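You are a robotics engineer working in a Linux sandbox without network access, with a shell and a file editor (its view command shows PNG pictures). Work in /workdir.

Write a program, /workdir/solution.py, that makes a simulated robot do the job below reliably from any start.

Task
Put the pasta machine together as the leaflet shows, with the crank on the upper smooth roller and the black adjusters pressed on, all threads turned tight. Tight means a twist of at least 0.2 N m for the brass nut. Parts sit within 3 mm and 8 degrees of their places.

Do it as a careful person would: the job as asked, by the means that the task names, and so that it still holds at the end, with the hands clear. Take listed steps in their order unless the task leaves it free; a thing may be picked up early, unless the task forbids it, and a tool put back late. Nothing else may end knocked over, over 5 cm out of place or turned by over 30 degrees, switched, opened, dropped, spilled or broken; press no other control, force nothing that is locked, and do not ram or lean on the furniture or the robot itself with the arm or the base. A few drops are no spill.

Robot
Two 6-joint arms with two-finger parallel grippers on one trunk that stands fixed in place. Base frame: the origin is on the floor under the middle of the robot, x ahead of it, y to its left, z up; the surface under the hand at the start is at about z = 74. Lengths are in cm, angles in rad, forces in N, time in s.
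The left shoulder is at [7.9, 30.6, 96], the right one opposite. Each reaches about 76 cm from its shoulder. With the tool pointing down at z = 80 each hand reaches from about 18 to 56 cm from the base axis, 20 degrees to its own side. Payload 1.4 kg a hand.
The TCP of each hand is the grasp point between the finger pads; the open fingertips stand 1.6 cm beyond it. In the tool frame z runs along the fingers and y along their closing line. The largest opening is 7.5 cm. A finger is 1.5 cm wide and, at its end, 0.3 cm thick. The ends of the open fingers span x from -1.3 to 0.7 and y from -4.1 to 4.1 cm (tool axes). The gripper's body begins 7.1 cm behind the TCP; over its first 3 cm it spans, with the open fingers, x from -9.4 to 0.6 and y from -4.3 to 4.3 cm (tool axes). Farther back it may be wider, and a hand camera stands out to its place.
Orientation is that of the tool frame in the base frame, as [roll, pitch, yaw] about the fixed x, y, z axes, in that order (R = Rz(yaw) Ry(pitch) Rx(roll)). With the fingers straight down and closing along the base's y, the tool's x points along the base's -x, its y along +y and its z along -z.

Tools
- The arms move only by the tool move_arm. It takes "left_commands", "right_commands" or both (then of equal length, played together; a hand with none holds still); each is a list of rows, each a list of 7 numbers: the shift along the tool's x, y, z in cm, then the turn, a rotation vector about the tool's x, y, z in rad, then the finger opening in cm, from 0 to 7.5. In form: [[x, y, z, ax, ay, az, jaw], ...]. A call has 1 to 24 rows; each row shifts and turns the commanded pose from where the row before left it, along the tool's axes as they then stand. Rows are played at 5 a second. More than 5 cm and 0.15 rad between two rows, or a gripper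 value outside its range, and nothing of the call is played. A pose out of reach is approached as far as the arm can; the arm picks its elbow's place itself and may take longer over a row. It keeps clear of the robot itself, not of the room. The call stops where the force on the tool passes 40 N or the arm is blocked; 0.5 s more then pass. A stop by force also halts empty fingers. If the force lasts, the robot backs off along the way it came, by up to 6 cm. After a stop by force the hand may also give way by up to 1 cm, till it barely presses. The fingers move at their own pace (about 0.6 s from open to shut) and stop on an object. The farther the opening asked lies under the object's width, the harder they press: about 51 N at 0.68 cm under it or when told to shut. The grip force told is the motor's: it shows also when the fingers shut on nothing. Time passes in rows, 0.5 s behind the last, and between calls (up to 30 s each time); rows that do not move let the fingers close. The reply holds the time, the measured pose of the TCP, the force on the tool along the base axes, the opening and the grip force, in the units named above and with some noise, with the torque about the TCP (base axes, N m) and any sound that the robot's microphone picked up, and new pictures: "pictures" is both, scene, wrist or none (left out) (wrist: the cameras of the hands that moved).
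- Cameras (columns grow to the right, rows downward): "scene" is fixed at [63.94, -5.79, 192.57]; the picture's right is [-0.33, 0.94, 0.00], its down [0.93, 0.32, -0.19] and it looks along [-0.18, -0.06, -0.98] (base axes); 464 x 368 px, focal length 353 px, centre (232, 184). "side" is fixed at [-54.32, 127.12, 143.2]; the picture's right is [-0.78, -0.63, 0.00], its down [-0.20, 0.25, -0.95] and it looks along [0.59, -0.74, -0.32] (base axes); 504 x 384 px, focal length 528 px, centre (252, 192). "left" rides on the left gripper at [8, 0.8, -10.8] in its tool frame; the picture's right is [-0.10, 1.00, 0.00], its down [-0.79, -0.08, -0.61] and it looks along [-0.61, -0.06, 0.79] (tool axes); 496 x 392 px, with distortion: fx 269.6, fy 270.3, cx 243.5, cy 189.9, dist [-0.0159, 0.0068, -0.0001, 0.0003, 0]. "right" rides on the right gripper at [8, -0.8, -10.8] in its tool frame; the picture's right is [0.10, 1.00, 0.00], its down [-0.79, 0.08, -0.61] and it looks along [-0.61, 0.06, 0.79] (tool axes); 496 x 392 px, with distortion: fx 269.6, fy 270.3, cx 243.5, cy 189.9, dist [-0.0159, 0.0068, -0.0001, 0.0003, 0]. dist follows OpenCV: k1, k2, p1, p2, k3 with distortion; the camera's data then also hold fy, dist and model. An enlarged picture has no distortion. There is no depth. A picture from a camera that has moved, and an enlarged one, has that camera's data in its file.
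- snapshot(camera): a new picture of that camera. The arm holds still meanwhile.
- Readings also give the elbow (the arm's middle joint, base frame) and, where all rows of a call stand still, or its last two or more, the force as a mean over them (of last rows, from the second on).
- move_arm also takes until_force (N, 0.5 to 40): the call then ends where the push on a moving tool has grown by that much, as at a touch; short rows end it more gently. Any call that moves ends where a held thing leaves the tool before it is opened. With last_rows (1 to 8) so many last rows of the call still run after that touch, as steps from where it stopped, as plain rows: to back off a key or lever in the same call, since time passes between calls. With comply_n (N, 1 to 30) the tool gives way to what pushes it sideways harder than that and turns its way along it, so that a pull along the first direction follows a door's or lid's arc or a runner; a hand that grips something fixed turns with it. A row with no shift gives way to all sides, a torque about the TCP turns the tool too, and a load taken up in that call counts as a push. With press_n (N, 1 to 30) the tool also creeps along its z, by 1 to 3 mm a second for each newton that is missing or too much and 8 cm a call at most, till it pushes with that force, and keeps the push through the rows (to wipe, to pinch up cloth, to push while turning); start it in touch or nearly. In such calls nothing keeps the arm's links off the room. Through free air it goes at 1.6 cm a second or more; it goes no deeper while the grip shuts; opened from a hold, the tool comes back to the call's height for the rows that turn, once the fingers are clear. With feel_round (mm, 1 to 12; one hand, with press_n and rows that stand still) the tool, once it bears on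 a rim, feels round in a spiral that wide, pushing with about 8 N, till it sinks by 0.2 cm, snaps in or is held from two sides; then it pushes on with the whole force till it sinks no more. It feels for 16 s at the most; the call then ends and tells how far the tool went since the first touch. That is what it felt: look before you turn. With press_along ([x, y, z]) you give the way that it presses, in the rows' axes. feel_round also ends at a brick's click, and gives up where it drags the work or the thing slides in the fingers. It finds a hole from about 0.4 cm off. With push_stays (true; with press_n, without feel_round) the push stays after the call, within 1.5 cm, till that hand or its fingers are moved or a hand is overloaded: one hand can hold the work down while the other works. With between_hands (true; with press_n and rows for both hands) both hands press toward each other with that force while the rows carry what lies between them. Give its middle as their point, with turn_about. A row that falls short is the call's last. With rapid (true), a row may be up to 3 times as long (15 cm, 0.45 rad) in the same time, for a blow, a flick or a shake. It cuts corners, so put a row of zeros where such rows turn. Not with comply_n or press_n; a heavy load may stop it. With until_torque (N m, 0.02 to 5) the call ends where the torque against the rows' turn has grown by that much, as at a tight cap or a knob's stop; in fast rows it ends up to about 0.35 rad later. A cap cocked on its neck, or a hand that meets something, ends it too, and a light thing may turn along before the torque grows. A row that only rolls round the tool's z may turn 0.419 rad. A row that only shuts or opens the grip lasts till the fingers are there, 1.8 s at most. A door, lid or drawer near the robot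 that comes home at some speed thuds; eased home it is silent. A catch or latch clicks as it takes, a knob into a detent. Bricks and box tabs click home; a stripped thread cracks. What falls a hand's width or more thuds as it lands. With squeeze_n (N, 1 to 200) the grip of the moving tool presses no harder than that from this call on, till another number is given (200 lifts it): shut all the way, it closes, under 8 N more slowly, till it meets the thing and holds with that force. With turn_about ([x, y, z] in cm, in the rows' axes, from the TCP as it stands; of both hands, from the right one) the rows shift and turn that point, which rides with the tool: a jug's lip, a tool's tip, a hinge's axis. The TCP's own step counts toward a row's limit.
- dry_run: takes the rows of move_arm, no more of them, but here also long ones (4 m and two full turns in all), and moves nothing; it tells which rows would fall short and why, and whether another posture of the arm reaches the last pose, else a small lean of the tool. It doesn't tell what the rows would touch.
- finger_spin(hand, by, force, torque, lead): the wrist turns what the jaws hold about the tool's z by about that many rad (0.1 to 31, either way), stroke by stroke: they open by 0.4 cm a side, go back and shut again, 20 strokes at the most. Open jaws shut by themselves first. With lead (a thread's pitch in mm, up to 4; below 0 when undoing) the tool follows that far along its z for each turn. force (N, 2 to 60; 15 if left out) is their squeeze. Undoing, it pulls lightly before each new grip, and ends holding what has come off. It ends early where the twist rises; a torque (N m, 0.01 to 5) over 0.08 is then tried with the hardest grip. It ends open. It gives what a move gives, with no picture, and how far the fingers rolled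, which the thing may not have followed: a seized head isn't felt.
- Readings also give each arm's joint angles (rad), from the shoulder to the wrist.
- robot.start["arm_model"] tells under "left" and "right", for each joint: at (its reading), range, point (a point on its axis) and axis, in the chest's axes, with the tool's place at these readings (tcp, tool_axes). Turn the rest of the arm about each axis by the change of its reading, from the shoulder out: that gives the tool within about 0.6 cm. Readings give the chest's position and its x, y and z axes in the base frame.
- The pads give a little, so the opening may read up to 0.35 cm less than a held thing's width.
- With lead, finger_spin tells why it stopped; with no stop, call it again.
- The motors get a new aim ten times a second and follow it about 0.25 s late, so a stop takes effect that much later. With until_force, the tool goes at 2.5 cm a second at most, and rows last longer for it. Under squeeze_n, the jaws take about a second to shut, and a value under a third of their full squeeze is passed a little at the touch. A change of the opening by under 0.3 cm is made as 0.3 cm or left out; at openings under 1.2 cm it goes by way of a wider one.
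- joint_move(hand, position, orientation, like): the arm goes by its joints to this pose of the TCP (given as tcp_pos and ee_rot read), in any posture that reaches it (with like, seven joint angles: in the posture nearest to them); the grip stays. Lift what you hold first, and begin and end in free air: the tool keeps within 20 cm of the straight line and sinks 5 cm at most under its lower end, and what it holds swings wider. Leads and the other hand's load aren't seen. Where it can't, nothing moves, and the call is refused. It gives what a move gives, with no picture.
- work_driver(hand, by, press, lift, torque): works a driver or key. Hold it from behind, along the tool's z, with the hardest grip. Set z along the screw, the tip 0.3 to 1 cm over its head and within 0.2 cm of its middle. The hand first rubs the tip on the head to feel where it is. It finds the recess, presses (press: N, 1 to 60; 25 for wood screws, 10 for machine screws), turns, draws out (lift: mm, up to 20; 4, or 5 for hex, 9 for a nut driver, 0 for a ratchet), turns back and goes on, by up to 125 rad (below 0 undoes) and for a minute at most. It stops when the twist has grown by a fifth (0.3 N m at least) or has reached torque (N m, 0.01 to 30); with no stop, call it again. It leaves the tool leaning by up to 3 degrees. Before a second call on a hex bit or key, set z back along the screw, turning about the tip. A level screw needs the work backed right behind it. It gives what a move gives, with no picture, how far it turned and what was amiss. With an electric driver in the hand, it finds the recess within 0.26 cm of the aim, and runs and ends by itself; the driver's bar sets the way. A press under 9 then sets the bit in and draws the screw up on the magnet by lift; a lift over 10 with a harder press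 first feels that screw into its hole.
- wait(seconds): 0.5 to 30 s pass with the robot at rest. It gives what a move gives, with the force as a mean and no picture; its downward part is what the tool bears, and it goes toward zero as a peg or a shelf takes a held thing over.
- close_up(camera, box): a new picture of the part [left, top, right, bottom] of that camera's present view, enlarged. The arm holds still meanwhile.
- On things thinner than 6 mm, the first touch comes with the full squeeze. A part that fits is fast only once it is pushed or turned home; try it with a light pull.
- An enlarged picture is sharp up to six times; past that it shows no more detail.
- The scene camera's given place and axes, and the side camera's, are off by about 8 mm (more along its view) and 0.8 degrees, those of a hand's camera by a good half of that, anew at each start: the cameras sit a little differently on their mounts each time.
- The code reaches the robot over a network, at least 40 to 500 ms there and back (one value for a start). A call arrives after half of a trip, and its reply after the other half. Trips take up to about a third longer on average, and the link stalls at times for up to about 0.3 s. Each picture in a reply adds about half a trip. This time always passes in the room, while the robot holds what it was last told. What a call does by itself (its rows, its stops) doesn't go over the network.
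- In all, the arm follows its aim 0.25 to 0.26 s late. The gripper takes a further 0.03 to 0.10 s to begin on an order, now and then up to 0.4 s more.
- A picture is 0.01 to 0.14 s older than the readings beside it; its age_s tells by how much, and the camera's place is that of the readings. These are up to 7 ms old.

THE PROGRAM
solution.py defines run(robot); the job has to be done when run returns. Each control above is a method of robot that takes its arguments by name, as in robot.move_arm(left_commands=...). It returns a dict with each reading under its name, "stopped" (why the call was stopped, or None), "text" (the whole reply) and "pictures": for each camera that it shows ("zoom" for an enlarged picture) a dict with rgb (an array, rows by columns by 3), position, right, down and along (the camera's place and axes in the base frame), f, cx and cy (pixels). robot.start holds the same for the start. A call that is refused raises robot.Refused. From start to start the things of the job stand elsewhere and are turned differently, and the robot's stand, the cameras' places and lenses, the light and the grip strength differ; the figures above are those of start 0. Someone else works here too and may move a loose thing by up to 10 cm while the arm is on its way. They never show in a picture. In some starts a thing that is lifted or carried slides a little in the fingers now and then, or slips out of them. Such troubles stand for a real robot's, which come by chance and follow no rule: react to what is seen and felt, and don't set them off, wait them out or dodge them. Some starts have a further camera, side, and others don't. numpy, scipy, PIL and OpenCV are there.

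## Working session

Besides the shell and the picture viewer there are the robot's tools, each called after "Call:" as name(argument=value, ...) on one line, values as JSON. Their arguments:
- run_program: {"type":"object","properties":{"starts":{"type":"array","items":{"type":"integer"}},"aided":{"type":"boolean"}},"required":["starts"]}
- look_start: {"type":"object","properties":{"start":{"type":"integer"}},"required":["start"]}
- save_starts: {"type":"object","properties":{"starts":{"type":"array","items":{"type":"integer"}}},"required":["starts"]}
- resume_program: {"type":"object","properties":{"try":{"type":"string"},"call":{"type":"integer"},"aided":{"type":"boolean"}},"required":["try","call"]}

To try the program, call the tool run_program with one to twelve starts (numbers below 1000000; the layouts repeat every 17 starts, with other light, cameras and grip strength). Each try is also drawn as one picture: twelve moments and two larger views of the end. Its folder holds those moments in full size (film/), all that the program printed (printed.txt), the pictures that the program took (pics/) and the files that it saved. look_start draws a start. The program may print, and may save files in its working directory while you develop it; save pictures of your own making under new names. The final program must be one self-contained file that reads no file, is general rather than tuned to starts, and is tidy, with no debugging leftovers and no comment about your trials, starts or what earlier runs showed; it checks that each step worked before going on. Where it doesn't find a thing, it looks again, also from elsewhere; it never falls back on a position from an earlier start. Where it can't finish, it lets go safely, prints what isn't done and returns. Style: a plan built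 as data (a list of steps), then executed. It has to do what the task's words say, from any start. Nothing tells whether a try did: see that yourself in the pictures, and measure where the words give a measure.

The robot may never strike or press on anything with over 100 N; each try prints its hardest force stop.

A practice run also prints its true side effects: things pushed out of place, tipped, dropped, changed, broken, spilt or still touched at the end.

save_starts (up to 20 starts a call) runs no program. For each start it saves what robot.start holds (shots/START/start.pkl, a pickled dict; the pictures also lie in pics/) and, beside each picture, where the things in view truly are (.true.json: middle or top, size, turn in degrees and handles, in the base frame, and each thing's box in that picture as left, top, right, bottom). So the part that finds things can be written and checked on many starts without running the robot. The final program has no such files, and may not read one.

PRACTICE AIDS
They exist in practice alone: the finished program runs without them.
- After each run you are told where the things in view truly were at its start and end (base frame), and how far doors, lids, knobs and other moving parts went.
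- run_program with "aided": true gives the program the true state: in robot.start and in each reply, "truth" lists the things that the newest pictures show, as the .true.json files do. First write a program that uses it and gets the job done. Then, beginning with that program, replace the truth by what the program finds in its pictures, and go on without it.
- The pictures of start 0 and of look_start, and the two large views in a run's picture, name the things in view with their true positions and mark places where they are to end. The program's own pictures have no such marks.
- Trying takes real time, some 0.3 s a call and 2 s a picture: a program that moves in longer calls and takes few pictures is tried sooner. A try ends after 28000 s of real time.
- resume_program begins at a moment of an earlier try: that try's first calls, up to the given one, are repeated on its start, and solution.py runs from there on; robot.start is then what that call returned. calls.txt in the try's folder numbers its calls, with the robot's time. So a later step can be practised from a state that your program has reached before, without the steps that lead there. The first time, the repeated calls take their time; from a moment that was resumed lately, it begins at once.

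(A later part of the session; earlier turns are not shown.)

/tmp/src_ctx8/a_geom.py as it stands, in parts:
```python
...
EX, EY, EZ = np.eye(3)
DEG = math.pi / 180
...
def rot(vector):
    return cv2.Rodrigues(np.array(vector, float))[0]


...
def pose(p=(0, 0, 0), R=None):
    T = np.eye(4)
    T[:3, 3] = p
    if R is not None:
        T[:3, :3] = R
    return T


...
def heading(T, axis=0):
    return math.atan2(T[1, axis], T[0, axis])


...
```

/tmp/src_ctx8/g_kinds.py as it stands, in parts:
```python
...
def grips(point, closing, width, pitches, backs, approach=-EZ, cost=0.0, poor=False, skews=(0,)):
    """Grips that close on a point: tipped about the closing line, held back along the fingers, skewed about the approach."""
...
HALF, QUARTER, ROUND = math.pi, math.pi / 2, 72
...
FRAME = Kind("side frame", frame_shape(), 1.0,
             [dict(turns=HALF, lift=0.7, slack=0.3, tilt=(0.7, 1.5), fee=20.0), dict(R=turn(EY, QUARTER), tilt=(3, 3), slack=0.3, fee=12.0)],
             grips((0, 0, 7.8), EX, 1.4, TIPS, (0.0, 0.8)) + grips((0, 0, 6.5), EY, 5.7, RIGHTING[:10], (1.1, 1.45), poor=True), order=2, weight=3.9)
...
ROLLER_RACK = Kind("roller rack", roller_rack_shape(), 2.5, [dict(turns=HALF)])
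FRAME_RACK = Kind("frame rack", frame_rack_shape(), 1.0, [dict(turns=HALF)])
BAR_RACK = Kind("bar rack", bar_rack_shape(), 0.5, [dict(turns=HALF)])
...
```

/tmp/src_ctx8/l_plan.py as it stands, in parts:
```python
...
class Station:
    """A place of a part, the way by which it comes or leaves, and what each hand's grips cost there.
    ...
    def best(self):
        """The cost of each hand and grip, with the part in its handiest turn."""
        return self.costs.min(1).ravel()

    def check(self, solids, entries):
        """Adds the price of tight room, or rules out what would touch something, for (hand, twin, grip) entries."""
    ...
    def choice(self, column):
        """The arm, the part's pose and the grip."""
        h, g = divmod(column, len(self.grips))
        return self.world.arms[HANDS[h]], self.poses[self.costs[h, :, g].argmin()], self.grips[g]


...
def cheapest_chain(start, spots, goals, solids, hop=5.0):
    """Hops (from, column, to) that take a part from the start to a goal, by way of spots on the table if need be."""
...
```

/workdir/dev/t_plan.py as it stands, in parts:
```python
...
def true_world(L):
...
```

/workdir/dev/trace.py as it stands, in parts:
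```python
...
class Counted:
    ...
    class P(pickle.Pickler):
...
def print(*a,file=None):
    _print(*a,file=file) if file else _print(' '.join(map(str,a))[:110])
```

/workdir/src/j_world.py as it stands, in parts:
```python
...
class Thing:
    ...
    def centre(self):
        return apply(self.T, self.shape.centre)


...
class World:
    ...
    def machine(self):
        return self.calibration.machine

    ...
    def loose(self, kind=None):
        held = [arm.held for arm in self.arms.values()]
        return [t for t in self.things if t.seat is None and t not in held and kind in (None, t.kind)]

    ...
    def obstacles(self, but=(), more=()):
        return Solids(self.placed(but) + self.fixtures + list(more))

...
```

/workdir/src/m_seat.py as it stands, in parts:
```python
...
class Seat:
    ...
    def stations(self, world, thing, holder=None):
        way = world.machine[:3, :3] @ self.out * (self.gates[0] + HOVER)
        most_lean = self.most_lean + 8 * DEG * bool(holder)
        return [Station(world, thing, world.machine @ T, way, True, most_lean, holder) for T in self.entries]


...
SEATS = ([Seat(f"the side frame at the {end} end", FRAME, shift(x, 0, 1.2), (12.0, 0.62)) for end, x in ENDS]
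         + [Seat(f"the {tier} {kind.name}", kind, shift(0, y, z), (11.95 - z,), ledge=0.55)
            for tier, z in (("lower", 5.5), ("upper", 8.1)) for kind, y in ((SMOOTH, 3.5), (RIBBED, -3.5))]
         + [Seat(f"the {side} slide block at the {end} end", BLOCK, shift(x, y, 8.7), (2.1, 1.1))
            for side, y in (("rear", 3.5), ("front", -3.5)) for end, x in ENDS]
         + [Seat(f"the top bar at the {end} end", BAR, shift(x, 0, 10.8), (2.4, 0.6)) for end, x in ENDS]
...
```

```bash
cd /workdir; cat src/k_motion.py src/i_arm.py; cat dev/t_plan.py; cat dev/trace.py | head -90
```

```text
# ---------------------------------------------------------------- moving about without touching anything

def clearance(world, arm, tools, opening, solids, carried=None):
    """For each tool pose the least distance from arm, hand and carried points to table, things and the other arm."""
    tools = np.reshape(tools, (-1, 4, 4))
    centres, radii = arm.balls(tools, opening)
    own = np.inf
    if carried is not None:
        points = carried @ tools[:, :3, :3].transpose(0, 2, 1) + tools[:, None, :3, 3]
        own = np.linalg.norm(points[:, :, None] - centres[:, None, radii == LINK_RADIUS][:, :, :5], axis=3).min((1, 2)) - LINK_RADIUS - 1
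        centres, radii = np.concatenate([centres, points], 1), np.concatenate([radii, np.full(len(carried), 0.3)])
    room = np.minimum(centres[..., 2] - world.level, SIDE_LIMIT - np.abs(centres[..., 1])) - radii
    small = radii < 2
    for chosen, within in ((small, 4.5), (~small, 8.0)):
        points = centres[:, chosen].reshape(-1, 3)
        distance = solids.distance(points, within).reshape(len(tools), -1) - radii[chosen]
        room[:, chosen] = np.minimum(room[:, chosen], distance)
    return np.minimum(room.min(1), own)


SIDE_LIMIT = 64.0


def arm_room(arm, tools):
    other = arm.partner
    mine, radii = arm.balls(tools, arm.width)
    theirs, sizes = other.balls(other.tool, other.width)
    a, b = radii > 1.1, sizes > 1.1
    apart = np.linalg.norm(mine[:, a, None] - theirs[0, b], axis=3) - radii[a, None] - sizes[b]
    return apart.min((1, 2))


def joint_path(arm, corners, pace=1.0):
    """Joint angles row by row along straight pieces, gentle at both ends."""
    dense = np.vstack([np.linspace(a, b, 12, endpoint=False) for a, b in zip(corners, corners[1:])] + [corners[-1]])
    poses = [arm.kin.forward(q) for q in dense]
    rows = np.cumsum([0] + [max(d / 3.6, a / 0.125, 1e-9) for d, a in map(gap, poses, poses[1:])]) / pace
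    ease = np.array([0.25, 0.85])
    marks = np.concatenate([ease, np.linspace(0.85, rows[-1] - 0.85, math.ceil(rows[-1] - 1.7) + 1)[1:-1], rows[-1] - ease[::-1], rows[-1:]]) \
        if rows[-1] > 2.2 else rows[-1] * np.array([0.15, 0.5, 0.85, 1])
    return np.stack([np.interp(marks, rows, column) for column in dense.T], 1)


def route(world, arm, goal, opening, inland=None):
    """Corners in joint space of a way to the goal that keeps clear of everything, or None.

    With inland, a held part stays that far inside the table's edge, or as far as it is at the ends of the way."""
    start, end = arm.q, arm.kin.solve(goal)[0][0]
    solids = world.obstacles()
    carried = apply(arm.grasp, arm.held.shape.outline) if arm.held else None
    room = lambda tools: np.minimum(clearance(world, arm, tools, opening, solids, carried), arm_room(arm, tools) - 2)
    ends = np.array([arm.tool, goal])
    slack = room(ends) - 0.25
    depth = lambda tools: world.inland((tools @ arm.grasp @ pose(arm.held.shape.centre))[:, :3, 3]).min()
    inland = inland and min(inland, depth(ends) - 1.5)

    def drawn_off(q, back, height):
        T = arm.kin.forward(q) @ shift(z=-back)
        straight, margin, _ = arm.kin.solve(np.array([moved(T, (0, 0, height)), T]))
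        if margin[0] > 0.03 or margin[1] < 0:
            return np.clip(straight[0], *arm.kin.limits.T)
        return straight[1] - np.eye(6)[1] * height / max(30.0, np.linalg.norm(T[:2, 3] - arm.kin.root[:2]))

    def is_clear(a, b):
        count = 2 + int(np.abs(b - a) @ (50, 50, 40, 25, 20, 10) / 2.0)
        tools = np.array([arm.kin.forward(q) for q in np.linspace(a, b, min(count, 45))])
        away = np.linalg.norm(tools[:, None, :3, 3] - ends[:, :3, 3], axis=2)
        return (inland is None or depth(tools) > inland) and (room(tools) >= np.minimum(2.0, (slack + 0.08 * away).min(1))).all()

    def ways_out(q):
        """Lists of corners that lead from an end of the way into open air, each with its length."""
        ways = []
        for back in (0, 3, 7):
            way = [q, drawn_off(q, back, 0)][:1 + bool(back)]
            if len(way) == 1 or is_clear(*way):
                ways.append((1.5 * back, way))
                for height in (4, 8, 13, 19, 26):
                    way = way + [drawn_off(q, back, height)]
                    if not is_clear(*way[-2:]):
                        break
                    ways.append((1.5 * back + height, way))
        return ways

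    if is_clear(start, end):
        return [start, end]
    pairs = sorted(itertools.product(ways_out(start), ways_out(end)), key=lambda pair: pair[0][0] + pair[1][0])
    for (_, out), (_, back) in pairs[1:25] + pairs[25::5]:
        if is_clear(out[-1], back[-1]):
            return out + back[::-1]
    middle = arm.kin.solve(tool_pose(arm.kin.root + ((36, 0, 6) if inland else (26, 0, 8)), 0, 0.3))[0][0]
    halves = []
    for q in (start, end):
        via = np.concatenate([q[:1], middle[1:]])
        halves.append(next((way + [via] for _, way in sorted(ways_out(q), key=lambda item: item[0]) if is_clear(way[-1], via)), None))
    return halves[0] + halves[1][::-1] if all(halves) and is_clear(halves[0][-1], halves[1][-1]) else None


def travel(world, arm, goal, opening=None, rest=1):
    """Takes the hand to a pose through free air; the other arm makes way if it has to."""
    opening = arm.jaw if opening is None else opening
    wide = arm.width if arm.held else max(opening, arm.width)
    steady(world, arm)
    find_way = lambda: arm.held and route(world, arm, goal, wide, 9.0) or route(world, arm, goal, wide)
    corners = find_way() if arm_room(arm, goal)[0] > 4 or is_parked(arm.partner) else None
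    if corners is None and not is_parked(arm.partner):
        park(world, arm.partner)
        corners = find_way()
    arm.jaw = float(min(opening, WIDEST))
    go_along(world, arm, corners, rest)


def go_along(world, arm, corners, rest=1):
    if corners is None:
        raise Trouble(f"the {arm.hand} arm finds no free way")
    arrived = arm.follow(joint_path(arm, corners), rest=rest)
    check_hold(world, arm)
    if not arrived:
        raise Trouble(f"the {arm.hand} arm was stopped on its way")
    steady(world, arm)


def steady(world, arm):
    """Gives an arm whose commanded pose is in doubt a known one, if it has room for that."""
    carried = apply(arm.grasp, arm.held.shape.outline) if arm.held else None
    if arm.adrift and clearance(world, arm, arm.tool, arm.width, world.obstacles(), carried)[0] > 1.2:
        arm.anchor()
        check_hold(world, arm)


def parking_poses(arm):
    """Poses with the hand drawn in high beside its shoulder."""
    outward = -arm.kin.side
    places = ((0.2, 18), (0.7, 18), (-0.5, 18), (-1.0, 16), (-1.45, 15))
    return [tool_pose(arm.kin.root + (radius * math.cos(a), outward * radius * math.sin(a), 4), outward * a, 0.1) for a, radius in places]


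def is_parked(arm):
    return gap(arm.tool, parking_poses(arm)[0])[0] < 3


def park(world, arm):
    if not is_parked(arm):
        steady(world, arm)
        go_along(world, arm, route(world, arm, parking_poses(arm)[0], arm.width))


def clear_the_view(world, unseen):
    """Parks both arms where they hide least from the scene camera, above all of what is unseen; gives what they hide."""
    view = world.expected_view()
    weight = (world.work_area(view) & ~world.work_area(view, 22)) * (1 + 20 * unseen)
    for arm in world.arms.values():
        poses = parking_poses(arm)
        hidden = [(world.arm_mask(view, [(arm, T)]) * weight).sum() + 30 * k for k, T in enumerate(poses)]
        travel(world, arm, poses[np.argmin(hidden + 1e9 * (arm_room(arm, np.array(poses)) < 8))])
    return world.arm_mask(view, [(arm, arm.tool) for arm in world.arms.values()])


def viewing_poses(world, arm, target, count, near=20, far=36):
    """Random tool poses, well clear of everything, from which the hand's camera sees the target."""
    random = np.random.default_rng(int(arm.reply["time"]))
    sight, tools = arm.mount[:3, :3] @ unit((0, -0.3, 1)), []
    towards = math.atan2(*(target - arm.kin.root)[1::-1])
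    for _ in range(count):
        R = tool_pose((0, 0, 0), towards + random.uniform(-1.7, 1.7), random.uniform(-0.7, 0.9), random.uniform(-0.7, 0.7))[:3, :3]
        if (R @ sight)[2] < -0.5:
            tools.append(pose(target - random.uniform(near, far) * R @ sight - R @ arm.mount[:3, 3], R))
    tools = np.array(tools)
    q, margin, _ = arm.kin.solve(tools)
    tools = tools[(margin > 0.15) & (np.abs(q[:, 4] - QUARTER) < 1.0) & (tools[:, 2, 3] > world.level + 14)]
    return tools[np.minimum(clearance(world, arm, tools, arm.width, world.obstacles()), arm_room(arm, tools) - 3) > 2.9] if len(tools) else tools


def look_at_machine(world, arm):
    view = world.close_up(arm, apply(world.machine, BASE.shape.corners), 1.0 + 3 * world.calibration.doubt(arm))
    return world.sight_machine(arm, view)


def confirm_machine(world, arm):
    if not look_at_machine(world, arm):
        raise Trouble("the machine is not where it was")


def look_from_elsewhere(world, arm, target):
    """Takes the hand to a nearby pose from which its camera has a free view of a point from another side."""
    tools = viewing_poses(world, arm, target, 400, 16, 26)
    eyes = (tools @ arm.mount)[:, :3, 3]
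    sides = np.array([unit(eye - target) @ unit(arm.camera[:3, 3] - target) for eye in eyes])
    costs = np.abs(arm.kin.solve(tools)[0] - arm.q).max(1) + 3 * (sides > 0.9) - 2 * (eyes[:, 2] - target[2]) / 20
    travel(world, arm, tools[costs.argmin()], rest=2)


def calibrate(world, arm, looks):
    """Looks at the machine from the poses that tell most about the arm's errors."""
    calibration = world.calibration
    park(world, arm.partner)
    tools = list(viewing_poses(world, arm, apply(world.machine, (-1.8, 0, 3)), 500))
    good = 0
    for _ in range(2 * looks):
        def worth(T):
            q = arm.kin.solve(T)[0][0]
            rows = calibration.hand_rows(arm.hand, arm.kin, q, arm.kin.holding_torque(q), T @ arm.mount)
            return np.linalg.slogdet(calibration.expect(rows) + spread(0.05, 0.1))[1] - 0.5 * np.abs(q - arm.q).max()
        if good == looks or not tools:
            break
        travel(world, arm, tools.pop(int(np.argmax([worth(T) for T in tools]))), rest=2)
        good += look_at_machine(world, arm)
    if good < looks - 1:
        raise Trouble(f"the {arm.hand} hand's camera does not make out the machine")
# ---------------------------------------------------------------- the arms

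FIN_Z = (-4.8, -4.0, -3.0, -2.0, -1.0, 0.0, 1.6)
FIN_BACK = (-8.6, -6.4, -4.9, -3.8, -2.9, -2.0, -0.6)
FIN_THICK = (2.9, 2.4, 1.9, 1.35, 0.85, 0.5, 0.3)
FIN_FRONT, WIDEST, LINK_RADIUS = 0.65, 7.5, 4.8


def finger_balls():
    """Balls (x, y, z, radius) that fill one finger, with its inner face at y = 0."""
    balls = []
    for z in (1.45, 0.95, 0.35, -0.35, -1.15, -2.05, -3.05, -4.2):
        radius = np.interp(z, FIN_Z, FIN_THICK) / 2
        front, back = FIN_FRONT - radius, np.interp(z, FIN_Z, FIN_BACK) + radius
        balls += [(x, radius, z, radius) for x in np.linspace(back, front, 1 + math.ceil((front - back) / max(0.6, 1.5 * radius)))]
    return np.array(balls)


FINGER = finger_balls()
PALM = np.array([(x, y, -7.2, 1.45) for x in np.linspace(-8.3, -0.6, 5) for y in np.linspace(-3.2, 3.2, 4)]
                + [(-4.4, 0, -10.5, 3.3), (-4.4, 0, -13.5, 3.4), (-4.4, 0, -16.6, 3.9)] + [(x, 0, -12.3, 1.0) for x in (0, 2, 4, 6)])


def hand_shape(opening):
    """The gripper as it hides things from its own camera."""
    s = Shape().block((-9.4, 0.6), (-4.4, 4.4), (-8.3, -6.1))
    levels = (1.7, 0.8, 0.0, -1.0, -2.0, -3.0, -4.0, -6.2)
    for front, rear in zip(levels, levels[1:]):
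        for side in (-1, 1):
            across = side * (opening / 2 - 0.08), side * (opening / 2 + np.interp(rear, FIN_Z, FIN_THICK) + 0.1)
            s.block((np.interp(rear, FIN_Z, FIN_BACK), FIN_FRONT + 0.1), across, (rear, front))
    return s.finish()


class Friction:
    """Learns how far each joint's command has to lead it, from the lead that is left when the joint stops."""

    LOCAL = np.array([1.5, 2.5, 2.5, 2.5, 2.0, 2.0]) * 1e-3

    def __init__(self):
        base, per_load = np.array([6, 9, 8, 19, 15, 14]) * 1e-3, np.array([0, 1.7, 1.6, 4, 4, 0]) * 1e-3
        self.terms = np.stack([base, per_load, *np.zeros((3, 6))], 1)
        self.P = np.array([np.diag(np.square([0.3 * b, 0.3 * p, 0.5 * p, l, l])) for b, p, l in zip(base, per_load, self.LOCAL)])
        self.posture = np.zeros(6)

    @staticmethod
    def features(way, torque):
        return np.stack([way, way * np.abs(torque), torque, way, np.ones(6)], 1)

    def lead(self, way, torque):
        return (self.terms * self.features(way, torque)).sum(1)

    def learn(self, q, way, torque, lead):
        keep = np.ones(5)
        keep[3:] = math.exp(-0.03 - np.linalg.norm(q - self.posture) / 0.6)
        self.posture, self.terms = q, self.terms * keep
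        self.P = self.P * np.outer(keep, keep) + np.eye(5) * (1 - keep ** 2) * self.LOCAL[:, None, None] ** 2
        surprise = lead - self.lead(way, torque)
        for j, row in enumerate(self.features(way, torque)):
            if way[j]:
                pull = self.P[j] @ row
                total = row @ pull + 0.8e-3 ** 2
                total = max(total, surprise[j] ** 2 / 16)
                self.terms[j] += pull * surprise[j] / total
                self.P[j] -= np.outer(pull, pull) / total


class Arm:
    """One arm: where it truly is, and commands that take it to true poses in spite of friction."""

    def __init__(self, robot, hand, calibration):
        self.robot, self.hand, self.calibration = robot, hand, calibration
        self.kin, self.friction = Kinematics(robot.start, hand), Friction()
        self.command = read_pose(robot.start, hand)
        self.lens = robot.start["pictures"][hand]
        self.stated_mount = inv(self.command) @ camera_pose(self.lens)
        self.jaw, self.load, self.adrift, self.heard = WIDEST, 0.0, True, ""
        self.held, self.hold, self.gripped, self.partner = None, None, None, None
        self.note(robot.start)

    def note(self, reply):
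        """Takes in the readings of a reply; pose and joint readings together are steadier than either."""
        q, T = read_joints(reply, self.hand), read_pose(reply, self.hand)
        weights = np.repeat([1 / 0.01, 1 / 1e-3], 3)
        J = self.kin.jacobian(q, T[:3, 3]) * weights[:, None]
        self.read = q + np.linalg.solve(J.T @ J + np.eye(6) / 0.4e-3 ** 2, J.T @ (weights * offset_of(T, self.kin.forward(q))))
        self.width, self.reply = reply[self.hand + "_grip_width"], reply
        self.aim = self.kin.solve(self.command)[0][0]
        self.torque = self.kin.holding_torque(self.read) + STIFFNESS * (self.aim - self.read)

    @property
    def q(self):
        return self.read + self.calibration.error(self.hand, self.torque)

    @property
    def tool(self):
        return self.kin.forward(self.q)

    @property
    def mount(self):
        return self.calibration.mount(self.hand, self.stated_mount)

    @property
    def camera(self):
        return self.tool @ self.mount

    @property
    def grasp(self):
        """The held thing's pose in the tool frame."""
        return self.mount @ self.hold

    def hand_balls(self, opening):
        right = FINGER + (0, opening / 2, 0, 0)
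        return np.vstack([right, right * (1, -1, 1, 1), PALM, (8.5, self.stated_mount[1, 3], -11.8, 1.55)])

    def lowest(self, tools, openings):
        """The height of the hand's lowest point at each of these tool poses."""
        balls = self.hand_balls(0)
        heights = tools[:, 2, :3] @ balls[:, :3].T - balls[:, 3]
        fingers = heights[:, :2 * len(FINGER)].min(1) - np.abs(tools[:, 2, 1]) * openings / 2
        return tools[:, 2, 3] + np.minimum(fingers, heights[:, 2 * len(FINGER):].min(1))

    def balls(self, tools, opening):
        """Centres (n, balls, 3) and radii of the balls that fill hand and arm at these tool poses."""
        tools, own = np.reshape(tools, (-1, 4, 4)), self.hand_balls(opening)
        elbow, wrist, centre = np.moveaxis(self.kin.solve(tools)[2], 1, 0)
        links = [a + s * (b - a) for a, b in ((self.kin.root + 0 * elbow, elbow), (elbow, wrist)) for s in np.linspace(0.2, 1, 5)]
        links = np.stack(links + [(wrist + centre) / 2], 1)
        hand = own[:, :3] @ tools[:, :3, :3].transpose(0, 2, 1) + tools[:, None, :3, 3]
        return np.concatenate([hand, links], 1), np.concatenate([own[:, 3], np.full(links.shape[1], LINK_RADIUS)])

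    def torque_for(self, q, force, point=None):
        """Joint torques with which the hand pushes with this force (N) at a point of the tool frame."""
        at = apply(self.kin.forward(q), (0, 0, 0) if point is None else point)
        return self.kin.jacobian(q, at)[:3].T @ force / 100

    def aims(self, path, force=(0, 0, 0), point=None):
        """Commanded joint angles that make the true ones follow a path, and the way each joint is last driven."""
        stuck, way, aims = self.q, np.zeros(6), []
        for q in path:
            driven = np.abs(q - stuck) > 0.0008
            way = np.where(driven, np.sign(q - stuck), way)
            stuck = np.where(driven, q, stuck)
            own = self.kin.holding_torque(q)
            extra = self.torque_for(q, EZ * self.load) + self.torque_for(q, np.array(force, float), point)
            lead = self.friction.lead(way, own + extra) + extra / STIFFNESS
            aims.append(stuck - self.calibration.error(self.hand, own + STIFFNESS * lead) + lead)
        return aims, way

    def rows(self, aims):
        """Rows that lead the commanded pose through these joint angles."""
        rows = []
        for q in aims:
            start, goal = self.command, self.kin.forward(np.clip(q, self.kin.least, self.kin.limits[:, 1]))
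            distance, angle = gap(start, goal)
            count = math.ceil(max(distance / 4.9, angle / 0.147, 1e-6))
            for k in range(count):
                after = between(start, goal, (k + 1) / count)
                step = inv(self.command) @ after
                rows.append([*step[:3, 3].tolist(), *rotvec(step).tolist(), self.jaw])
                self.command = after
        return rows

    def still(self, count):
        return [[0, 0, 0, 0, 0, 0, self.jaw]] * count

    def halted(self, reply):
        """After a stop the commands of both arms start afresh at about the read poses."""
        for arm in (self, self.partner):
            arm.command, arm.adrift = read_pose(reply, arm.hand), True
            arm.note(reply)

    def play(self, rows, **options):
        for first in range(0, len(rows), 24):
            reply = self.robot.move_arm(**{self.hand + "_commands": rows[first:first + 24]}, **options)
            self.heard += str(reply.get("heard", ""))
            if reply["stopped"]:
                trace("stopped", self.hand, reply["stopped"])
                self.halted(reply)
                if "left the tool" in reply["stopped"]:
                    self.note(self.robot.wait(seconds=1.0))
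                return False
            self.adrift |= "out of reach" in reply["text"]
        self.note(reply)
        return True

    def anchor(self):
        """Sets the commanded pose to a known one; needs free air."""
        here = self.kin.forward(self.read)
        for T in (self.command, here)[int(gap(self.command, here)[0] > 3):]:
            try:
                reply = self.robot.joint_move(hand=self.hand, position=T[:3, 3].tolist(),
                                              orientation=Rotation.from_matrix(T[:3, :3]).as_euler("xyz").tolist())
            except self.robot.Refused:
                continue
            self.command, self.adrift = T, False
            return self.note(reply)

    def follow(self, path, free=True, rest=1, force=(0, 0, 0), point=None):
        """Moves along true joint angles; in free air the outcome teaches the friction model."""
        aims, way = self.aims(path, force, point)
        before = self.q
        done = self.play(self.rows(aims) + self.still(rest))
        if done and free and not self.adrift:
            extra = self.torque_for(self.read, EZ * self.load)
            own = self.kin.holding_torque(self.read) + extra
            lead = self.aim - self.read - extra / STIFFNESS
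            record("friction", self.hand, self.read, way, own, lead, self.friction.lead(way, own), self.q - before, path[-1] - self.q, len(path), rest)
            self.friction.learn(self.read, way, own, lead)
        return done

    def line(self, goal, step, start=None):
        start = self.tool if start is None else start
        distance, angle = gap(start, goal)
        count = math.ceil(max(distance, 25 * angle, 0.01) / step)
        shares = np.arange(1, count + 1) / count
        if count > 1:
            shares = np.concatenate([[0.25 / count], shares[:-1], [1 - 0.3 / count, 1]])
        return list(self.kin.solve(np.array([between(start, goal, s) for s in shares]))[0])

    def glide(self, goal, step=1.5, **options):
        return self.follow(self.line(goal, step), **options)

    def miss(self, goal, point=(0, 0, 0)):
        """From a point of the tool frame to where it would be at the goal."""
        return apply(goal, point) - apply(self.tool, point)

    def reach(self, goal, tolerance, point=(0, 0, 0), tries=3, step=1.0):
        """Glides to a pose through free air, and again while a point of the tool misses its place by too much."""
        for _ in range(tries):
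            if not self.glide(goal, step):
                raise Trouble(f"the {self.hand} hand met something")
            record("reach", self.hand, self.miss(goal, point))
            if np.linalg.norm(self.miss(goal, point)) < tolerance:
                break

    def relax(self):
        """Brings the command back to where the arm is, so that it presses on nothing."""
        self.play(self.rows([(self.aim + self.read) / 2, self.read]))

    def grip(self, opening, **options):
        self.jaw = float(np.clip(opening, 0, WIDEST))
        return self.play(self.still(2), **options)


def play_together(rows):
    """Plays rows for both arms at once."""
    length = max(map(len, rows.values())) + 2
    rows = {arm: own + arm.still(length - len(own)) for arm, own in rows.items()}
    leader = next(iter(rows))
    for first in range(0, length, 24):
        reply = leader.robot.move_arm(**{arm.hand + "_commands": own[first:first + 24] for arm, own in rows.items()})
        if reply["stopped"]:
            return leader.halted(reply)
    for arm in rows:
        arm.note(reply)
from lib import *
import lib; lib.trace=lambda *a: None
cv2.setNumThreads(1)
class Fake:
    def __init__(s): s.start=start(0)
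found=pickle.load(open('data/found.pkl','rb'))
def true_world(L):
    w=World(Fake()); K={k.name:k for k in KIT}; w.outline=np.array([(24,-58),(24,60),(85,60),(85,-58)],np.float32)
    for a in w.arms.values(): a.read=a.kin.solve(parking_poses(a)[0])[0][0]
    add=lambda k,T: w.things.append(Thing(Sighting(k,T,spread(.1,1),1)))
    for t in truth(L):
        n=t['name']
        if 'base' in n: w.calibration.machine=true_pose(t); w.has_machine=True
        elif 'crank' in n: add(CRANK,pz(*t['centre'],t['yaw'])@shift(-4,-2.75,0)@turn(EX,QUARTER))
        elif 'nut' not in n:
            T=true_pose(t)
            if 'bar' in n: T=pz(*t['centre'],t['yaw'])@shift(z=-1.1)
            add(K[n],T)
    for n,T,_ in found[L+17]:
        if 'rack' in n or n in('adjuster','brass nut'): add(K[n],moved(T,(0,0,74-apply(T,K[n].shape.corners)[:,2].min())))
    return w
def sim(L):
    w=true_world(L); t0=time.time(); out=['%d'%L]; hand={}
    def pick_(world,arm,thing,T,grip):
        hand['t']=thing; out.append('%s%s%.0f%s'%(thing.kind.name.split()[-1][:2],arm.hand[0].upper(),math.degrees(math.acos(-(T@grip.T)[2,2])),'p'*grip.poor)); return True
    def put_(world,arm,T): hand['t'].T=T; out[-1]+='~'
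    lib.pick=pick_; lib.put_down=put_; lib.use=lambda w,a:a; lib.look_over_table=lambda w:None
    def slide(w): w.calibration.machine=w.berth; out.append('berth%s'%w.berth[:2,3].round().tolist()); w.berth=None
    lib.slide_base=slide
    try:
        bring_base_near(w); gather(w); out.append('|')
        for s in SEATS:
            try: arm,T=fetch(w,s); hand['t'].seat=inv(w.machine)@T; out[-1]=out[-1][2:] if not out[-2].endswith('~') else out[-1]
            except Trouble as e:
                out.append('FAIL(%s %s)'%(e,[t.centre[:2].round().astype(int).tolist() for t in w.loose(s.kind)]))
                if w.loose(s.kind): w.loose(s.kind)[0].seat=s.T
    except Trouble as e: out.append('FAIL(%s)'%e)
    print(' '.join(out),'%.0fs'%(time.time()-t0),flush=True)
if __name__=='__main__':
    for L in sys.argv[1:]: sim(int(L))
import pickle, sys, os, traceback
np.set_printoptions(precision=2,suppress=True,linewidth=200)
cv2.setNumThreads(1)
_LOG=open('log.txt','w',buffering=1); _REC=open('rec.pkl','wb'); _T0=time.time(); _N=[0,0,0.0]
def trace(*a): print('c%d p%d t%.0f'%tuple(_N),*a,file=_LOG)
def record(*a): pickle.dump(a,_REC); _REC.flush()
class Counted:
    def __init__(s,r): s.r=r; s.start=r.start; s.Refused=r.Refused
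    def __getattr__(s,n):
        def call(**k):
            _N[0]+=1; out=getattr(s.r,n)(**k); _N[1]+=bool(out.get('pictures')); _N[2]=out.get('time',_N[2])
            odd=[l for l in out.get('text','').split('\n') if l and not l.startswith(('time','left_','right_','chest','stops so','left joints','right joints','picture','zoom','camera'))]
            if odd and n!='close_up' and n!='snapshot': trace('TEXT',odd,repr(out.get('heard')))
            return out
        return call
def _names():
    d={id(v):k for k,v in globals().items() if isinstance(v,(type,Kind,Shape)) and getattr(v,'__module__',__name__)==__name__}
    d.update({id(v.shape):k+'.shape' for k,v in globals().items() if isinstance(v,Kind)}); d.update({id(s):'SEATS[%d]'%k for k,s in enumerate(SEATS)}); return d
def checkpoint(world,tag):
    if isinstance(tag,list): world._done=tag; tag=len(tag)
    names=_names()
    class P(pickle.Pickler):
        def persistent_id(s,o): return 'ROBOT' if o is world.robot else names.get(id(o))
        def reducer_override(s,o):
            return (getattr,(type(o),'__new__')) if False else NotImplemented
    with open('state_%d.pkl'%_N[0],'wb') as f: P(f,protocol=1).dump(world)
    trace('CHECKPOINT',tag,'real %.0f cpu %.0f'%(time.time()-_T0,time.process_time()))
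def restore(robot,f):
    class U(pickle.Unpickler):
        def persistent_load(s,n): return robot if n=='ROBOT' else eval(n)
    return U(open(f,'rb')).load()
_run=run
def main(robot): _run(robot)
def resume(robot,f):
    world=restore(robot,f); plan=make_plan(); carry_out(world,plan,{plan[k] for k in world._done})
def run(robot):
    try: main(Counted(robot))
    except Exception: trace(traceback.format_exc()); print('CRASH')
    import resource; trace('END real %.0f cpu %.0f rss %d'%(time.time()-_T0,time.process_time(),resource.getrusage(0).ru_maxrss/1024))
def snap(tag,view,bodies):
    os.makedirs('ov',exist_ok=True); im=view.rgb[:,:,::-1].copy(); bl=Solids((b.shape,b.T) for b in bodies)
    for b in bodies:
        if b.matched:
            e=view.visible(b.shape,b.T,bl,250)
            for p in view.project(apply(b.T,e[:,:3])): cv2.circle(im,(int(p[0]*8),int(p[1]*8)),5,(255,255,0),-1,cv2.LINE_AA,3)
    cv2.imwrite('ov/%04d_%s.jpg'%(_N[0],tag.replace(' ','_')),im)
    names=_names()
    pickle.dump(dict(rgb=cv2.imencode('.jpg',view.rgb,[cv2.IMWRITE_JPEG_QUALITY,96,cv2.IMWRITE_JPEG_SAMPLING_FACTOR,cv2.IMWRITE_JPEG_SAMPLING_FACTOR_444])[1],f=view.f,c=view.c,size=view.size,T=view.T,
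        bodies=[(names.get(id(b.shape)) or b.shape.solid_list,b.T,b.matched) for b in bodies]),open('ov/%04d_%s.pkl'%(_N[0],tag.replace(' ','_')),'wb'))
def record_view(v):
    w=copy.copy(v); w.maps={}; w.paints=None; d=dict(w.__dict__); d['rgb']=cv2.imencode('.jpg',v.rgb,[cv2.IMWRITE_JPEG_QUALITY,97,cv2.IMWRITE_JPEG_SAMPLING_FACTOR,cv2.IMWRITE_JPEG_SAMPLING_FACTOR_444])[1]
    pickle.dump(d,open('view_%d.pkl'%_N[0],'wb'))
_print=print
def print(*a,file=None):
    _print(*a,file=file) if file else _print(' '.join(map(str,a))[:110])
```

```bash
cd /workdir; cat src/d_parts.py; cd dev; (python3 t_plan.py 0 1 2 3 4 5 6 7 8 > /tmp/p1.txt 2>&1 &) ; sed -i 's/lib.slide_base=slide/lib.slide_base=slide; lib.learn_arms=lambda *a:None/' t_plan.py; sleep 1; pkill -f t_plan.py; (python3 t_plan.py 0 1 2 3 4 5 6 7 8 > /tmp/p1.txt 2>&1 &) ; python3 t_plan.py 9 10 11 12 13 14 15 16 > /tmp/p2.txt 2>&1; sleep 20; cat /tmp/p1.txt /tmp/p2.txt
```

```text
# ---------------------------------------------------------------- the parts of the kit

def base_shape(plate=1.2, ease=0.08, rod=8.3, rod_r=0.39, rod_top=13.2, gauge=1.03, ridge=1.82, half=0.24, length=6.0,
               outer=-13.2, end_y=6.16, end_a=-13.46, end_b=-9.76, label_x=4.5, label_a=-7.14, label_b=-5.34):
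    """Origin on the table midway between the rods; x toward the crank, y toward the smooth rollers."""
    s = Shape(0.3).box((-14 + ease, 10.4 - ease), (-7.5 + ease, 7.5 - ease), (ease, plate - ease), sides=False, soft=True)
    s.prism(2, [(-label_x, label_a), (label_x, label_a), (label_x, label_b), (-label_x, label_b)], plate, plate, (False, True), False)
    rails = [((outer - half, outer + half), (-length, length))]
    for side in (-1, 1):
        s.rod(2, (side * rod, 0), plate, rod_top, rod_r, (False, False)).hole(2, (side * rod, 0), rod_top, rod_r - 0.08)
        rails.append(((end_a, end_b), (side * end_y - half, side * end_y + half)))
        rails += [((side * rod + off - half, side * rod + off + half), (-length, length)) for off in (-gauge, gauge)]
    for x, y in rails:
        s.box(x, y, (plate, ridge), caps=(False, True), sides=False)
    return s.tint(STEEL, (-11.5, -6, -2, 2, 6), (-4, 0, 6.5), plate).finish()


def frame_shape(thick=0.7, wide=6.6, tall=9.6, slot=3.5, gapw=0.65, floor=3.7, pin=5.7, pin_r=0.3, pin_top=10.2, bore=0.44):
    """Origin at the middle of the lower edge; x across the plate."""
    outline = [(-wide, 0), (wide, 0), (wide, tall)]
    for y in (slot, -slot):
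        outline += [(y + gapw, tall), (y + gapw, floor), (y - gapw, floor), (y - gapw, tall)]
    s = Shape(0.2).prism(0, outline + [(-wide, tall)], -thick, thick).hole(2, (0, 0), tall, bore)
    s.block((-thick, thick), (-wide, wide), (0, floor)).block((-thick, thick), (gapw - slot, slot - gapw), (0, tall))
    for side in (-1, 1):
        s.block((-thick, thick), (side * (slot + gapw), side * wide), (0, tall))
        s.rod(2, (0, side * pin), tall, pin_top, pin_r, (False, True))
    return s.tint(RED, 0, (-5, -1.8, 1.8, 5), (3, 6, 9)).finish()


def roller_shape(ribbed, body=7.5, radius=1.25, bevel=0.2, axle=0.58, tip=11.2, gear_a=-10.08, gear_b=-9.25, gear_r=1.3):
    """Origin at the middle of the drum; x toward the plain end."""
    s = Shape(0.2).rod(0, (0, 0), -body, body, radius, bevel=bevel)
    s.rod(0, (0, 0), body, tip, axle, (False, True)).rod(0, (0, 0), gear_b, -body, axle, (False, False))
    s.rod(0, (0, 0), gear_a, gear_b, gear_r, (False, False), False).hole(0, (0, 0), gear_a, axle - 0.04, -1)
    for level, sign in ((gear_a + 0.08, -1), (gear_b, 1)):
        s.circle(0, (0, 0), level, gear_r - 0.1, (0, sign), (1, 0.5 * sign), soft=True)
    s.tint(BRASS if ribbed else STEEL, (-6, -3.6, -1.2, 1.2, 3.6, 6), (-0.4, 0.4)).tint(STEEL, (-8.3, 8.5, 10))
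    return s.tint(BLACK, -9.7, (-0.7, 0, 0.7), (-0.5, 0.5)).finish()


def block_shape(long=1.2, inner=0.73, waist=0.6, wide=0.94, tall=1.91, under=1.0, foot=0.71):
    """Origin under the middle; x across the frame that it straddles."""
    half = [(long, -wide), (long, wide), (inner, wide), (inner, waist)]
    half += [(-x, y) for x, y in half[:1:-1]]
    outline = half + [(-x, -y) for x, y in half]
    s = Shape(0.08).prism(2, outline, under, tall, (False, True), False)
    s.box((-foot, foot), (-waist, waist), (0, under), caps=(True, False)).block((-long, long), (-waist, waist), (under, tall))
    for side in (-1, 1):
        x = sorted((side * inner, side * long))
        s.box(x, (-wide, wide), (under, tall), caps=(False, False))
        s.line((side * long, -wide, under), (side * long, wide, under), side * EX, -EZ)
    return s.tint(WHITE, (-0.8, 0, 0.8), (-0.3, 0.3), tall).finish()


def bar_shape(wide=0.785, long=6.58, low=0.02, thick=1.18, pin=3.5, pin_r=0.33, pin_top=2.17, bore=0.43, eye=5.7, eye_r=0.35):
    """Origin under the middle hole; the adjuster's pin stands toward +y."""
    s = Shape(0.12).box((-wide, wide), (-long, long), (low, thick)).rod(2, (0, pin), thick, pin_top, pin_r, (False, True))
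    for y, radius in ((-eye, eye_r), (0, bore), (eye, eye_r)):
        s.hole(2, (0, y), thick, radius).hole(2, (0, y), 0, radius, -1)
    return s.tint(STEEL, (-0.3, 0.3), (-4.6, -3, -1.3, 1.3, 2.5, 4.6), 0.9).finish()


def nut_shape(neck=0.8, neck_r=0.8, radius=1.22, tall=1.9, bore=0.42):
    s = Shape(0.08).rod(2, (0, 0), 0, neck, neck_r, (True, False)).rod(2, (0, 0), neck, tall, radius)
    return s.hole(2, (0, 0), tall, bore).hole(2, (0, 0), 0, bore, -1).tint(BRASS, (-0.6, 0.6), (-0.6, 0.6), 1.5).finish()


def guard_shape(deep=1.6, wide=5.8, tall=9.0, wall=0.3, grip_a=-1.32, grip_b=-0.38, grip_y=2.5, top=10.8):
    """Origin under the middle; open toward +x."""
    s = Shape(0.2).prism(2, [(-deep, -wide), (deep, -wide), (deep, wide), (-deep, wide)], 0, tall, (False, True))
    s.line((-deep, -wide, 0), (-deep, wide, 0), -EX, -EX)
    s.block((-deep, wall - deep), (-wide, wide), (0, tall)).block((-deep, deep), (-wide, wide), (tall - wall, tall))
    for side in (-1, 1):
        s.block((-deep, deep), (side * (wide - wall), side * wide), (0, tall))
        s.line((-deep, side * wide, 0), (deep, side * wide, 0), side * EY, side * EY)
    return s.box((grip_a, grip_b), (-grip_y, grip_y), (tall, top)).tint(RED, -1.4, (-5, 0, 5), (2, 5)).tint(RED, (-1, 1), (-5, 0, 5), 8.8).finish()


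def adjuster_shape(stem=2.0, stem_r=0.75, radius=1.15, tall=3.4):
    """Origin at the mouth of the socket; z toward the knob."""
    s = Shape(0.08).rod(2, (0, 0), 0, stem, stem_r, (True, False)).rod(2, (0, 0), stem, tall, radius)
    return s.tint(BLACK, 0, 0, (0.4, 1.2)).tint(BLACK, (-0.5, 0.5), (-0.5, 0.5), 2.8).finish()


def crank_shape(hub=3.2, hub_r=0.95, bore=0.65, seam=2.1, arm=2.7, arm_w=0.6, throw=5.5, over=6.25, grip_r=1.0, end=8.0):
    """Origin at the mouth of the socket; x along the axle, the arm toward -z."""
    s = Shape(0.12).rod(0, (0, 0), 0, hub, hub_r).hole(0, (0, 0), 0, bore, -1).circle(0, (0, 0), seam, hub_r, (1, 0))
    s.box((arm, hub), (-arm_w, arm_w), (-over, -0.8))
    s.tint(STEEL, (0.6, 1.6, 2.6)).tint(STEEL, 2.95, 0, (-2, -4)).tint(WOOD, (4, 5.5, 7), 0, -throw)
    return s.rod(0, (0, -throw), hub, end, grip_r, bevel=0.2).finish()


def roller_rack_shape(inner=7.7, outer=9.05, long=11.25, floor=0.6, wall=2.0, lug=3.0):
    s = Shape(0.3).block((-inner, inner), (-long, long), (0, floor))
    for side in (-1, 1):
        x = sorted((side * inner, side * outer))
        s.box(x, (-long, long), (0, wall), sides=False, soft=True).line((-inner, side * long, floor), (inner, side * long, floor), EZ, side * EY)
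        for y in (-9.75, -3.25, 3.25, 9.75):
            s.block(x, (y - 1.4, y - 0.65), (wall, lug)).block(x, (y + 0.65, y + 1.4), (wall, lug))
    return s.tint(WOOD, (-8.4, -4, 4, 8.4), (-6.5, 0, 6.5), 1).finish()


def frame_rack_shape(wide=6.5, long=6.25, floor=0.8, rib=1.6):
    s = Shape(0.3).box((-wide, wide), (-long, long), (0, floor), sides=False, soft=True)
    for x in (-4.55, -2.45, 2.45, 4.55):
        s.block((x - 0.25, x + 0.25), (-long, long), (floor, rib))
    return s.tint(WOOD, (-5.7, -1, 1, 5.7), (-5, 0, 5), floor).finish()


def bar_rack_shape(wide=5.0, inner=3.6, outer=4.8, tall=1.2, web=0.8, web_top=0.6):
    s = Shape(0.2).box((-web, web), (-inner, inner), (0, web_top), caps=(False, True), sides=False)
    s.box((-wide, wide), (-outer, -inner), (0, tall)).box((-wide, wide), (inner, outer), (0, tall))
    return s.tint(WOOD, (-4, -2, 0, 2, 4), (-4.2, 4.2), 1).tint(WOOD, 0, (-2, 0, 2), 0.5).finish()
0 blL11~ blL0~ berth[41.0, -3.0] | frR42~ frL22 R33 L22 L11 roL43p~ roL0 L11 L33 L50 L11 R42 R22 R22 R0 FAIL(no brass nut is in sight []) guL50~ guL22 adR43~ adL0 adR16~ adR30~ adR0 R22 49s
1 crL11~ blL11~ blR33~ blR11~ adR0~ berth[39.0, 4.0] | frR22~ frR50 R33 L15 L40 L33 L0 R22 L22 R50 R11 L22 R33 nuR42~ nuL0 R0 guL42~ guL22 adR26~ adL0 adR30~ adR0 crL0~ crR33 35s
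2 berth[43.0, 0.0] | frR56~ frL22 R33 L22 L11 L0 L0 L22 R50 L0 R50 L22 R11 nuL42~ nuL0 R0 guL22~ guL22 adR29~ adL0 adR44~ adR0 crR0~ crR22 38s
3 crR11~ blR0~ blL0~ berth[39.0, -3.0] | frR50~ frL22 R33 L22 L11 L33 L11 L11 R11 L11 L33 R22 R11 R0 R0 guL50~ guL11 adR29~ adL0 adR46~ adR0 R22 26s
4 crR0~ blR33~ berth[37.0, 6.0] | frR50~ frL22 R33 L11 L15 roL34~ roL0 roL20p~ roL11 R50 R0 L11 L22 R22 baR0p~ baR11 L0 R0 guL50~ guL22 adR16~ adL45~ adL0 adR17~ adR45~ adR0 R22 94s
5 crR0~ berth[37.0, -4.0] | frR56~ frL22 R33 L22 L15 roL10p~ roL11 L11 R11 R0 L33 blL50~ blL33 R22 baR0~ baR0 FAIL(no brass nut is in sight []) FAIL(no brass nut is in sight []) guL56~ guL22 adL44~ adL0 adR10~ adR45~ adR0 R22 38s
6 crR0~ blR11~ blL0~ blL33~ berth[39.0, 3.0] | frR56~ frL22 R33 L15 L0 L0 L0 R42 L33 L22 L50 R33 baR50p~ baR11 nuR50~ nuL0 FAIL(no brass nut is in sight []) guL56~ guL11 adR29~ adL0 adR10~ adR45~ adR0 R22 41s
7 crL0~ nuR11~ berth[39.0, -3.0] | frR56~ frL22 R33 L22 L11 L22 L42 L22 R42 R33 blL50p~ blR22 R22 baR0p~ baR11 R0 nuR42~ nuR0 guL56~ guL42 adR26~ adL0 adR3~ adR45~ adR0 crL0~ crL42~ crR22 55s
8 berth[41.0, 3.0] | frR56~ frL22 R33 L15 L15 L11 L0 L11 R11 R50 L22 L33 R11 nuL50~ nuL0 nuR50~ nuR0 guL50~ guL22 adR29~ adL0 adR42~ adR0 crL22~ crR42 33s
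9 crR0~ blL22~ blR33~ berth[39.0, 6.0] | frR33~ frL22 frR50~ frR33 L15 L15 L0 L0 L22 R11 R50 blL50~ blR11 baR11p~ baL0 baR42p~ baR11 L0 R0 guR56~ guL22 adR42~ adL0 adR45~ adR0 R22 51s
10 crR0~ blL0~ blR11~ blR42~ berth[37.0, 4.0] adR10~ | frR22~ frL22 R33 L11 L30 L10 L10 L11 R11 R33 blL50~ blL11 R42 baR56p~ baR11 nuR42~ nuL0 R0 guL42~ guL22 adR27~ adL0 adR30~ adR0 R22 66s
11 crR0~ blL0~ blL11~ berth[39.0, -2.0] | R22 R22 L11 L22 L33 L22 L22 L11 L42 R33 R11 R22 R0 nuR50~ nuL0 guL56~ guR22 adR28~ adR0 adR1~ adR30~ adL0 crR0~ crL33 66s
12 crR22~ blR11~ nuR0~ nuL0~ berth[37.0, 9.0] | R22 frR56~ frL33 L11 L22 L20 L22 L11 L11 R11 L22 R33 baL33p~ baL0 R0 L0 guL56~ guR11 adR43~ adR0 adR30~ adL0 crR0~ crL42 38s
13 crL0~ adR1~ berth[39.0, 0.0] | frR56~ frL22 frR50~ frR33 L22 L11 L15 L11 blL50p~ blL11 blR54p~ blR11 blL54p~ blL11 blR57p~ blR11 R22 R22 nuR42~ nuL0 R0 guL50~ guL22 adR30~ adL0 adR45~ adR0 crL11~ crR33 97s
14 crR22~ berth[39.0, 2.0] | frR56~ frL22 R33 L22 L11 roL30p~ roL11 L11 R42 R42 R56 FAIL(no hand can get at the slide block [[77, 29]]) R33 R11 nuR50~ nuL0 nuR33~ nuR0 guL56~ guL11 adR29~ adL0 adR44~ adR0 R33 26s
15 crR0~ berth[39.0, -3.0] | frR42~ frL22 R33 L11 L11 L42 L0 L11 L42 blL42p~ blL11 blL50p~ blL33 L22 baR0~ baR0 R0 nuR33~ nuR0 guL56~ guL22 adR29~ adL0 adR0~ adR45~ adR0 R22 67s
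16 crR11~ blL0~ blR11~ berth[39.0, 2.0] | frR56~ frL22 frR50~ frR33 L22 L11 L10 roL28p~ roL22 L11 R11 L11 L22 R22 baR22p~ baR11 nuR52p~ nuL0 nuR33~ nuR0 guL56~ guL22 adR3~ adR30~ adL0 adR1~ adR30~ adR0 R22 55s
```

View /workdir/start0/pics/000_scene.png

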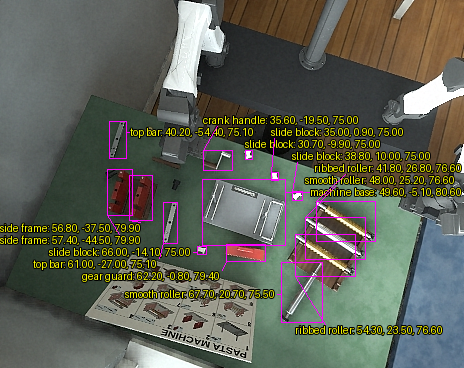

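```bash
cd /workdir/dev; cat > t_berth.py <<'E'
from t_plan import *
def direct(w,T):
    w.calibration.machine=T
    fr=w.loose(FRAME); res={}
    for k,s in enumerate(SEATS[:2]):
        for i,t in enumerate(fr):
            goal=s.stations(w,t)[0]; st=starts[i]
            solids=w.obstacles(fr)
            ch=cheapest_chain(st,[],[goal],solids)
            if ch:
                a,col,b=ch[0]; arm,P,g=b.choice(col)
                res[k,i]='%s%.0f:%.1f'%(arm.hand[0],math.degrees(math.acos(-(P@g.T)[2,2])),b.best[col])
    return res
if __name__=='__main__':
  for L in map(int,sys.argv[1:]):
    w=true_world(L); facing=math.copysign(QUARTER,heading(w.machine))
    w.things=[t for t in w.things if t.kind in (FRAME,FRAME_RACK,ROLLER_RACK,BAR_RACK)]
    fr=w.loose(FRAME); print(L,facing>0,[(t.centre[:2].round().tolist(),round(heading(t.T)/DEG)) for t in fr],[(t.kind.name,t.centre[:2].round().tolist()) for t in w.loose() if not t.kind.grips], 'base',w.machine[:2,3].round())
    starts=[Station(w,t,t.T) for t in fr]
    for st,t in zip(starts,fr):
        so=w.obstacles([t]); st.check(so,np.argwhere(np.isfinite(st.costs)).tolist())
        print('  pick',sorted({round(math.degrees(math.acos(-st.tools[t_,g][2,2]))*np.sign(st.tools[t_,g][0,2])) for h,t_,g in np.argwhere(np.isfinite(st.costs)) if h==1 and not st.grips[g].poor}))
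    for x in (37,40,43):
        for y in (-8,-5,-2,1):
            for a in (-12,0,12):
                r=direct(w,pose((x,y,74),rot(EZ*(facing+a*DEG))))
                print('  ',x,y,a,r)
E
python3 t_berth.py 0 2>&1 | tail -45
```

```text
0 False [([57.0, -38.0], -85), ([57.0, -44.0], -85)] [('roller rack', [51.0, 25.0]), ('frame rack', [58.0, -42.0]), ('bar rack', [39.0, -36.0])] base [50. -7.]
  pick [11, 22, 33, 42, 50, 56]
  pick [22, 33, 42, 50, 56]
   37 -8 -12 {(0, 0): 'r11:6.9', (1, 0): 'r22:2.2', (1, 1): 'r22:2.2'}
   37 -8 0 {(0, 0): 'r11:4.1', (1, 0): 'r22:2.1', (1, 1): 'r22:2.1'}
   37 -8 12 {(0, 0): 'r11:2.8', (1, 0): 'r22:2.1', (1, 1): 'r22:2.1'}
   37 -5 -12 {(1, 0): 'r22:2.2', (1, 1): 'r22:2.2'}
   37 -5 0 {(0, 0): 'r11:10.5', (1, 0): 'r22:2.1', (1, 1): 'r22:2.1'}
   37 -5 12 {(0, 0): 'r11:5.4', (1, 0): 'r22:2.1', (1, 1): 'r22:2.1'}
   37 -2 -12 {(1, 0): 'r22:2.2', (1, 1): 'r22:2.2'}
   37 -2 0 {(1, 0): 'r22:2.1', (1, 1): 'r22:2.1'}
   37 -2 12 {(0, 0): 'r11:18.2', (1, 0): 'r22:2.1', (1, 1): 'r22:2.1'}
   37 1 -12 {(1, 0): 'r22:2.3', (1, 1): 'r22:2.3'}
   37 1 0 {(1, 0): 'r22:2.2', (1, 1): 'r22:2.2'}
   37 1 12 {(1, 0): 'r22:2.1', (1, 1): 'r22:2.1'}
   40 -8 -12 {(1, 0): 'r22:2.2', (1, 1): 'r22:2.2'}
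   40 -8 0 {(0, 0): 'r11:10.4', (1, 0): 'r22:2.1', (1, 1): 'r22:2.1'}
   40 -8 12 {(0, 0): 'r11:5.2', (1, 0): 'r22:2.1', (1, 1): 'r22:2.1'}
   40 -5 -12 {(1, 0): 'r22:2.2', (1, 1): 'r22:2.2'}
   40 -5 0 {(1, 0): 'r22:2.1', (1, 1): 'r22:2.1'}
   40 -5 12 {(0, 0): 'r11:14.5', (1, 0): 'r22:2.1', (1, 1): 'r22:2.1'}
   40 -2 -12 {(1, 0): 'r22:2.2', (1, 1): 'r22:2.2'}
   40 -2 0 {(1, 0): 'r22:2.2', (1, 1): 'r22:2.2'}
   40 -2 12 {(1, 0): 'r22:2.1', (1, 1): 'r22:2.1'}
   40 1 -12 {(1, 0): 'r22:2.3', (1, 1): 'r22:2.3'}
   40 1 0 {(1, 0): 'r22:2.2', (1, 1): 'r22:2.2'}
   40 1 12 {(1, 0): 'r22:2.2', (1, 1): 'r22:2.2'}
   43 -8 -12 {(1, 0): 'r22:2.2', (1, 1): 'r22:2.2'}
   43 -8 0 {(1, 0): 'r22:2.1', (1, 1): 'r22:2.1'}
   43 -8 12 {(0, 0): 'r11:15.4', (1, 0): 'r22:2.1', (1, 1): 'r22:2.1'}
   43 -5 -12 {(1, 0): 'r22:2.2', (1, 1): 'r22:2.2'}
   43 -5 0 {(1, 0): 'r22:2.1', (1, 1): 'r22:2.1'}
   43 -5 12 {(1, 0): 'r22:2.1', (1, 1): 'r22:2.1'}
   43 -2 -12 {(1, 0): 'r22:2.3', (1, 1): 'r22:2.3'}
   43 -2 0 {(1, 0): 'r22:2.2', (1, 1): 'r22:2.2'}
   43 -2 12 {(1, 0): 'r22:2.2', (1, 1): 'r22:2.2'}
   43 1 -12 {(1, 0): 'r22:2.3', (1, 1): 'r22:2.3'}
   43 1 0 {(1, 0): 'r22:2.2', (1, 1): 'r22:2.2'}
   43 1 12 {(1, 0): 'r22:2.2', (1, 1): 'r22:2.2'}
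```

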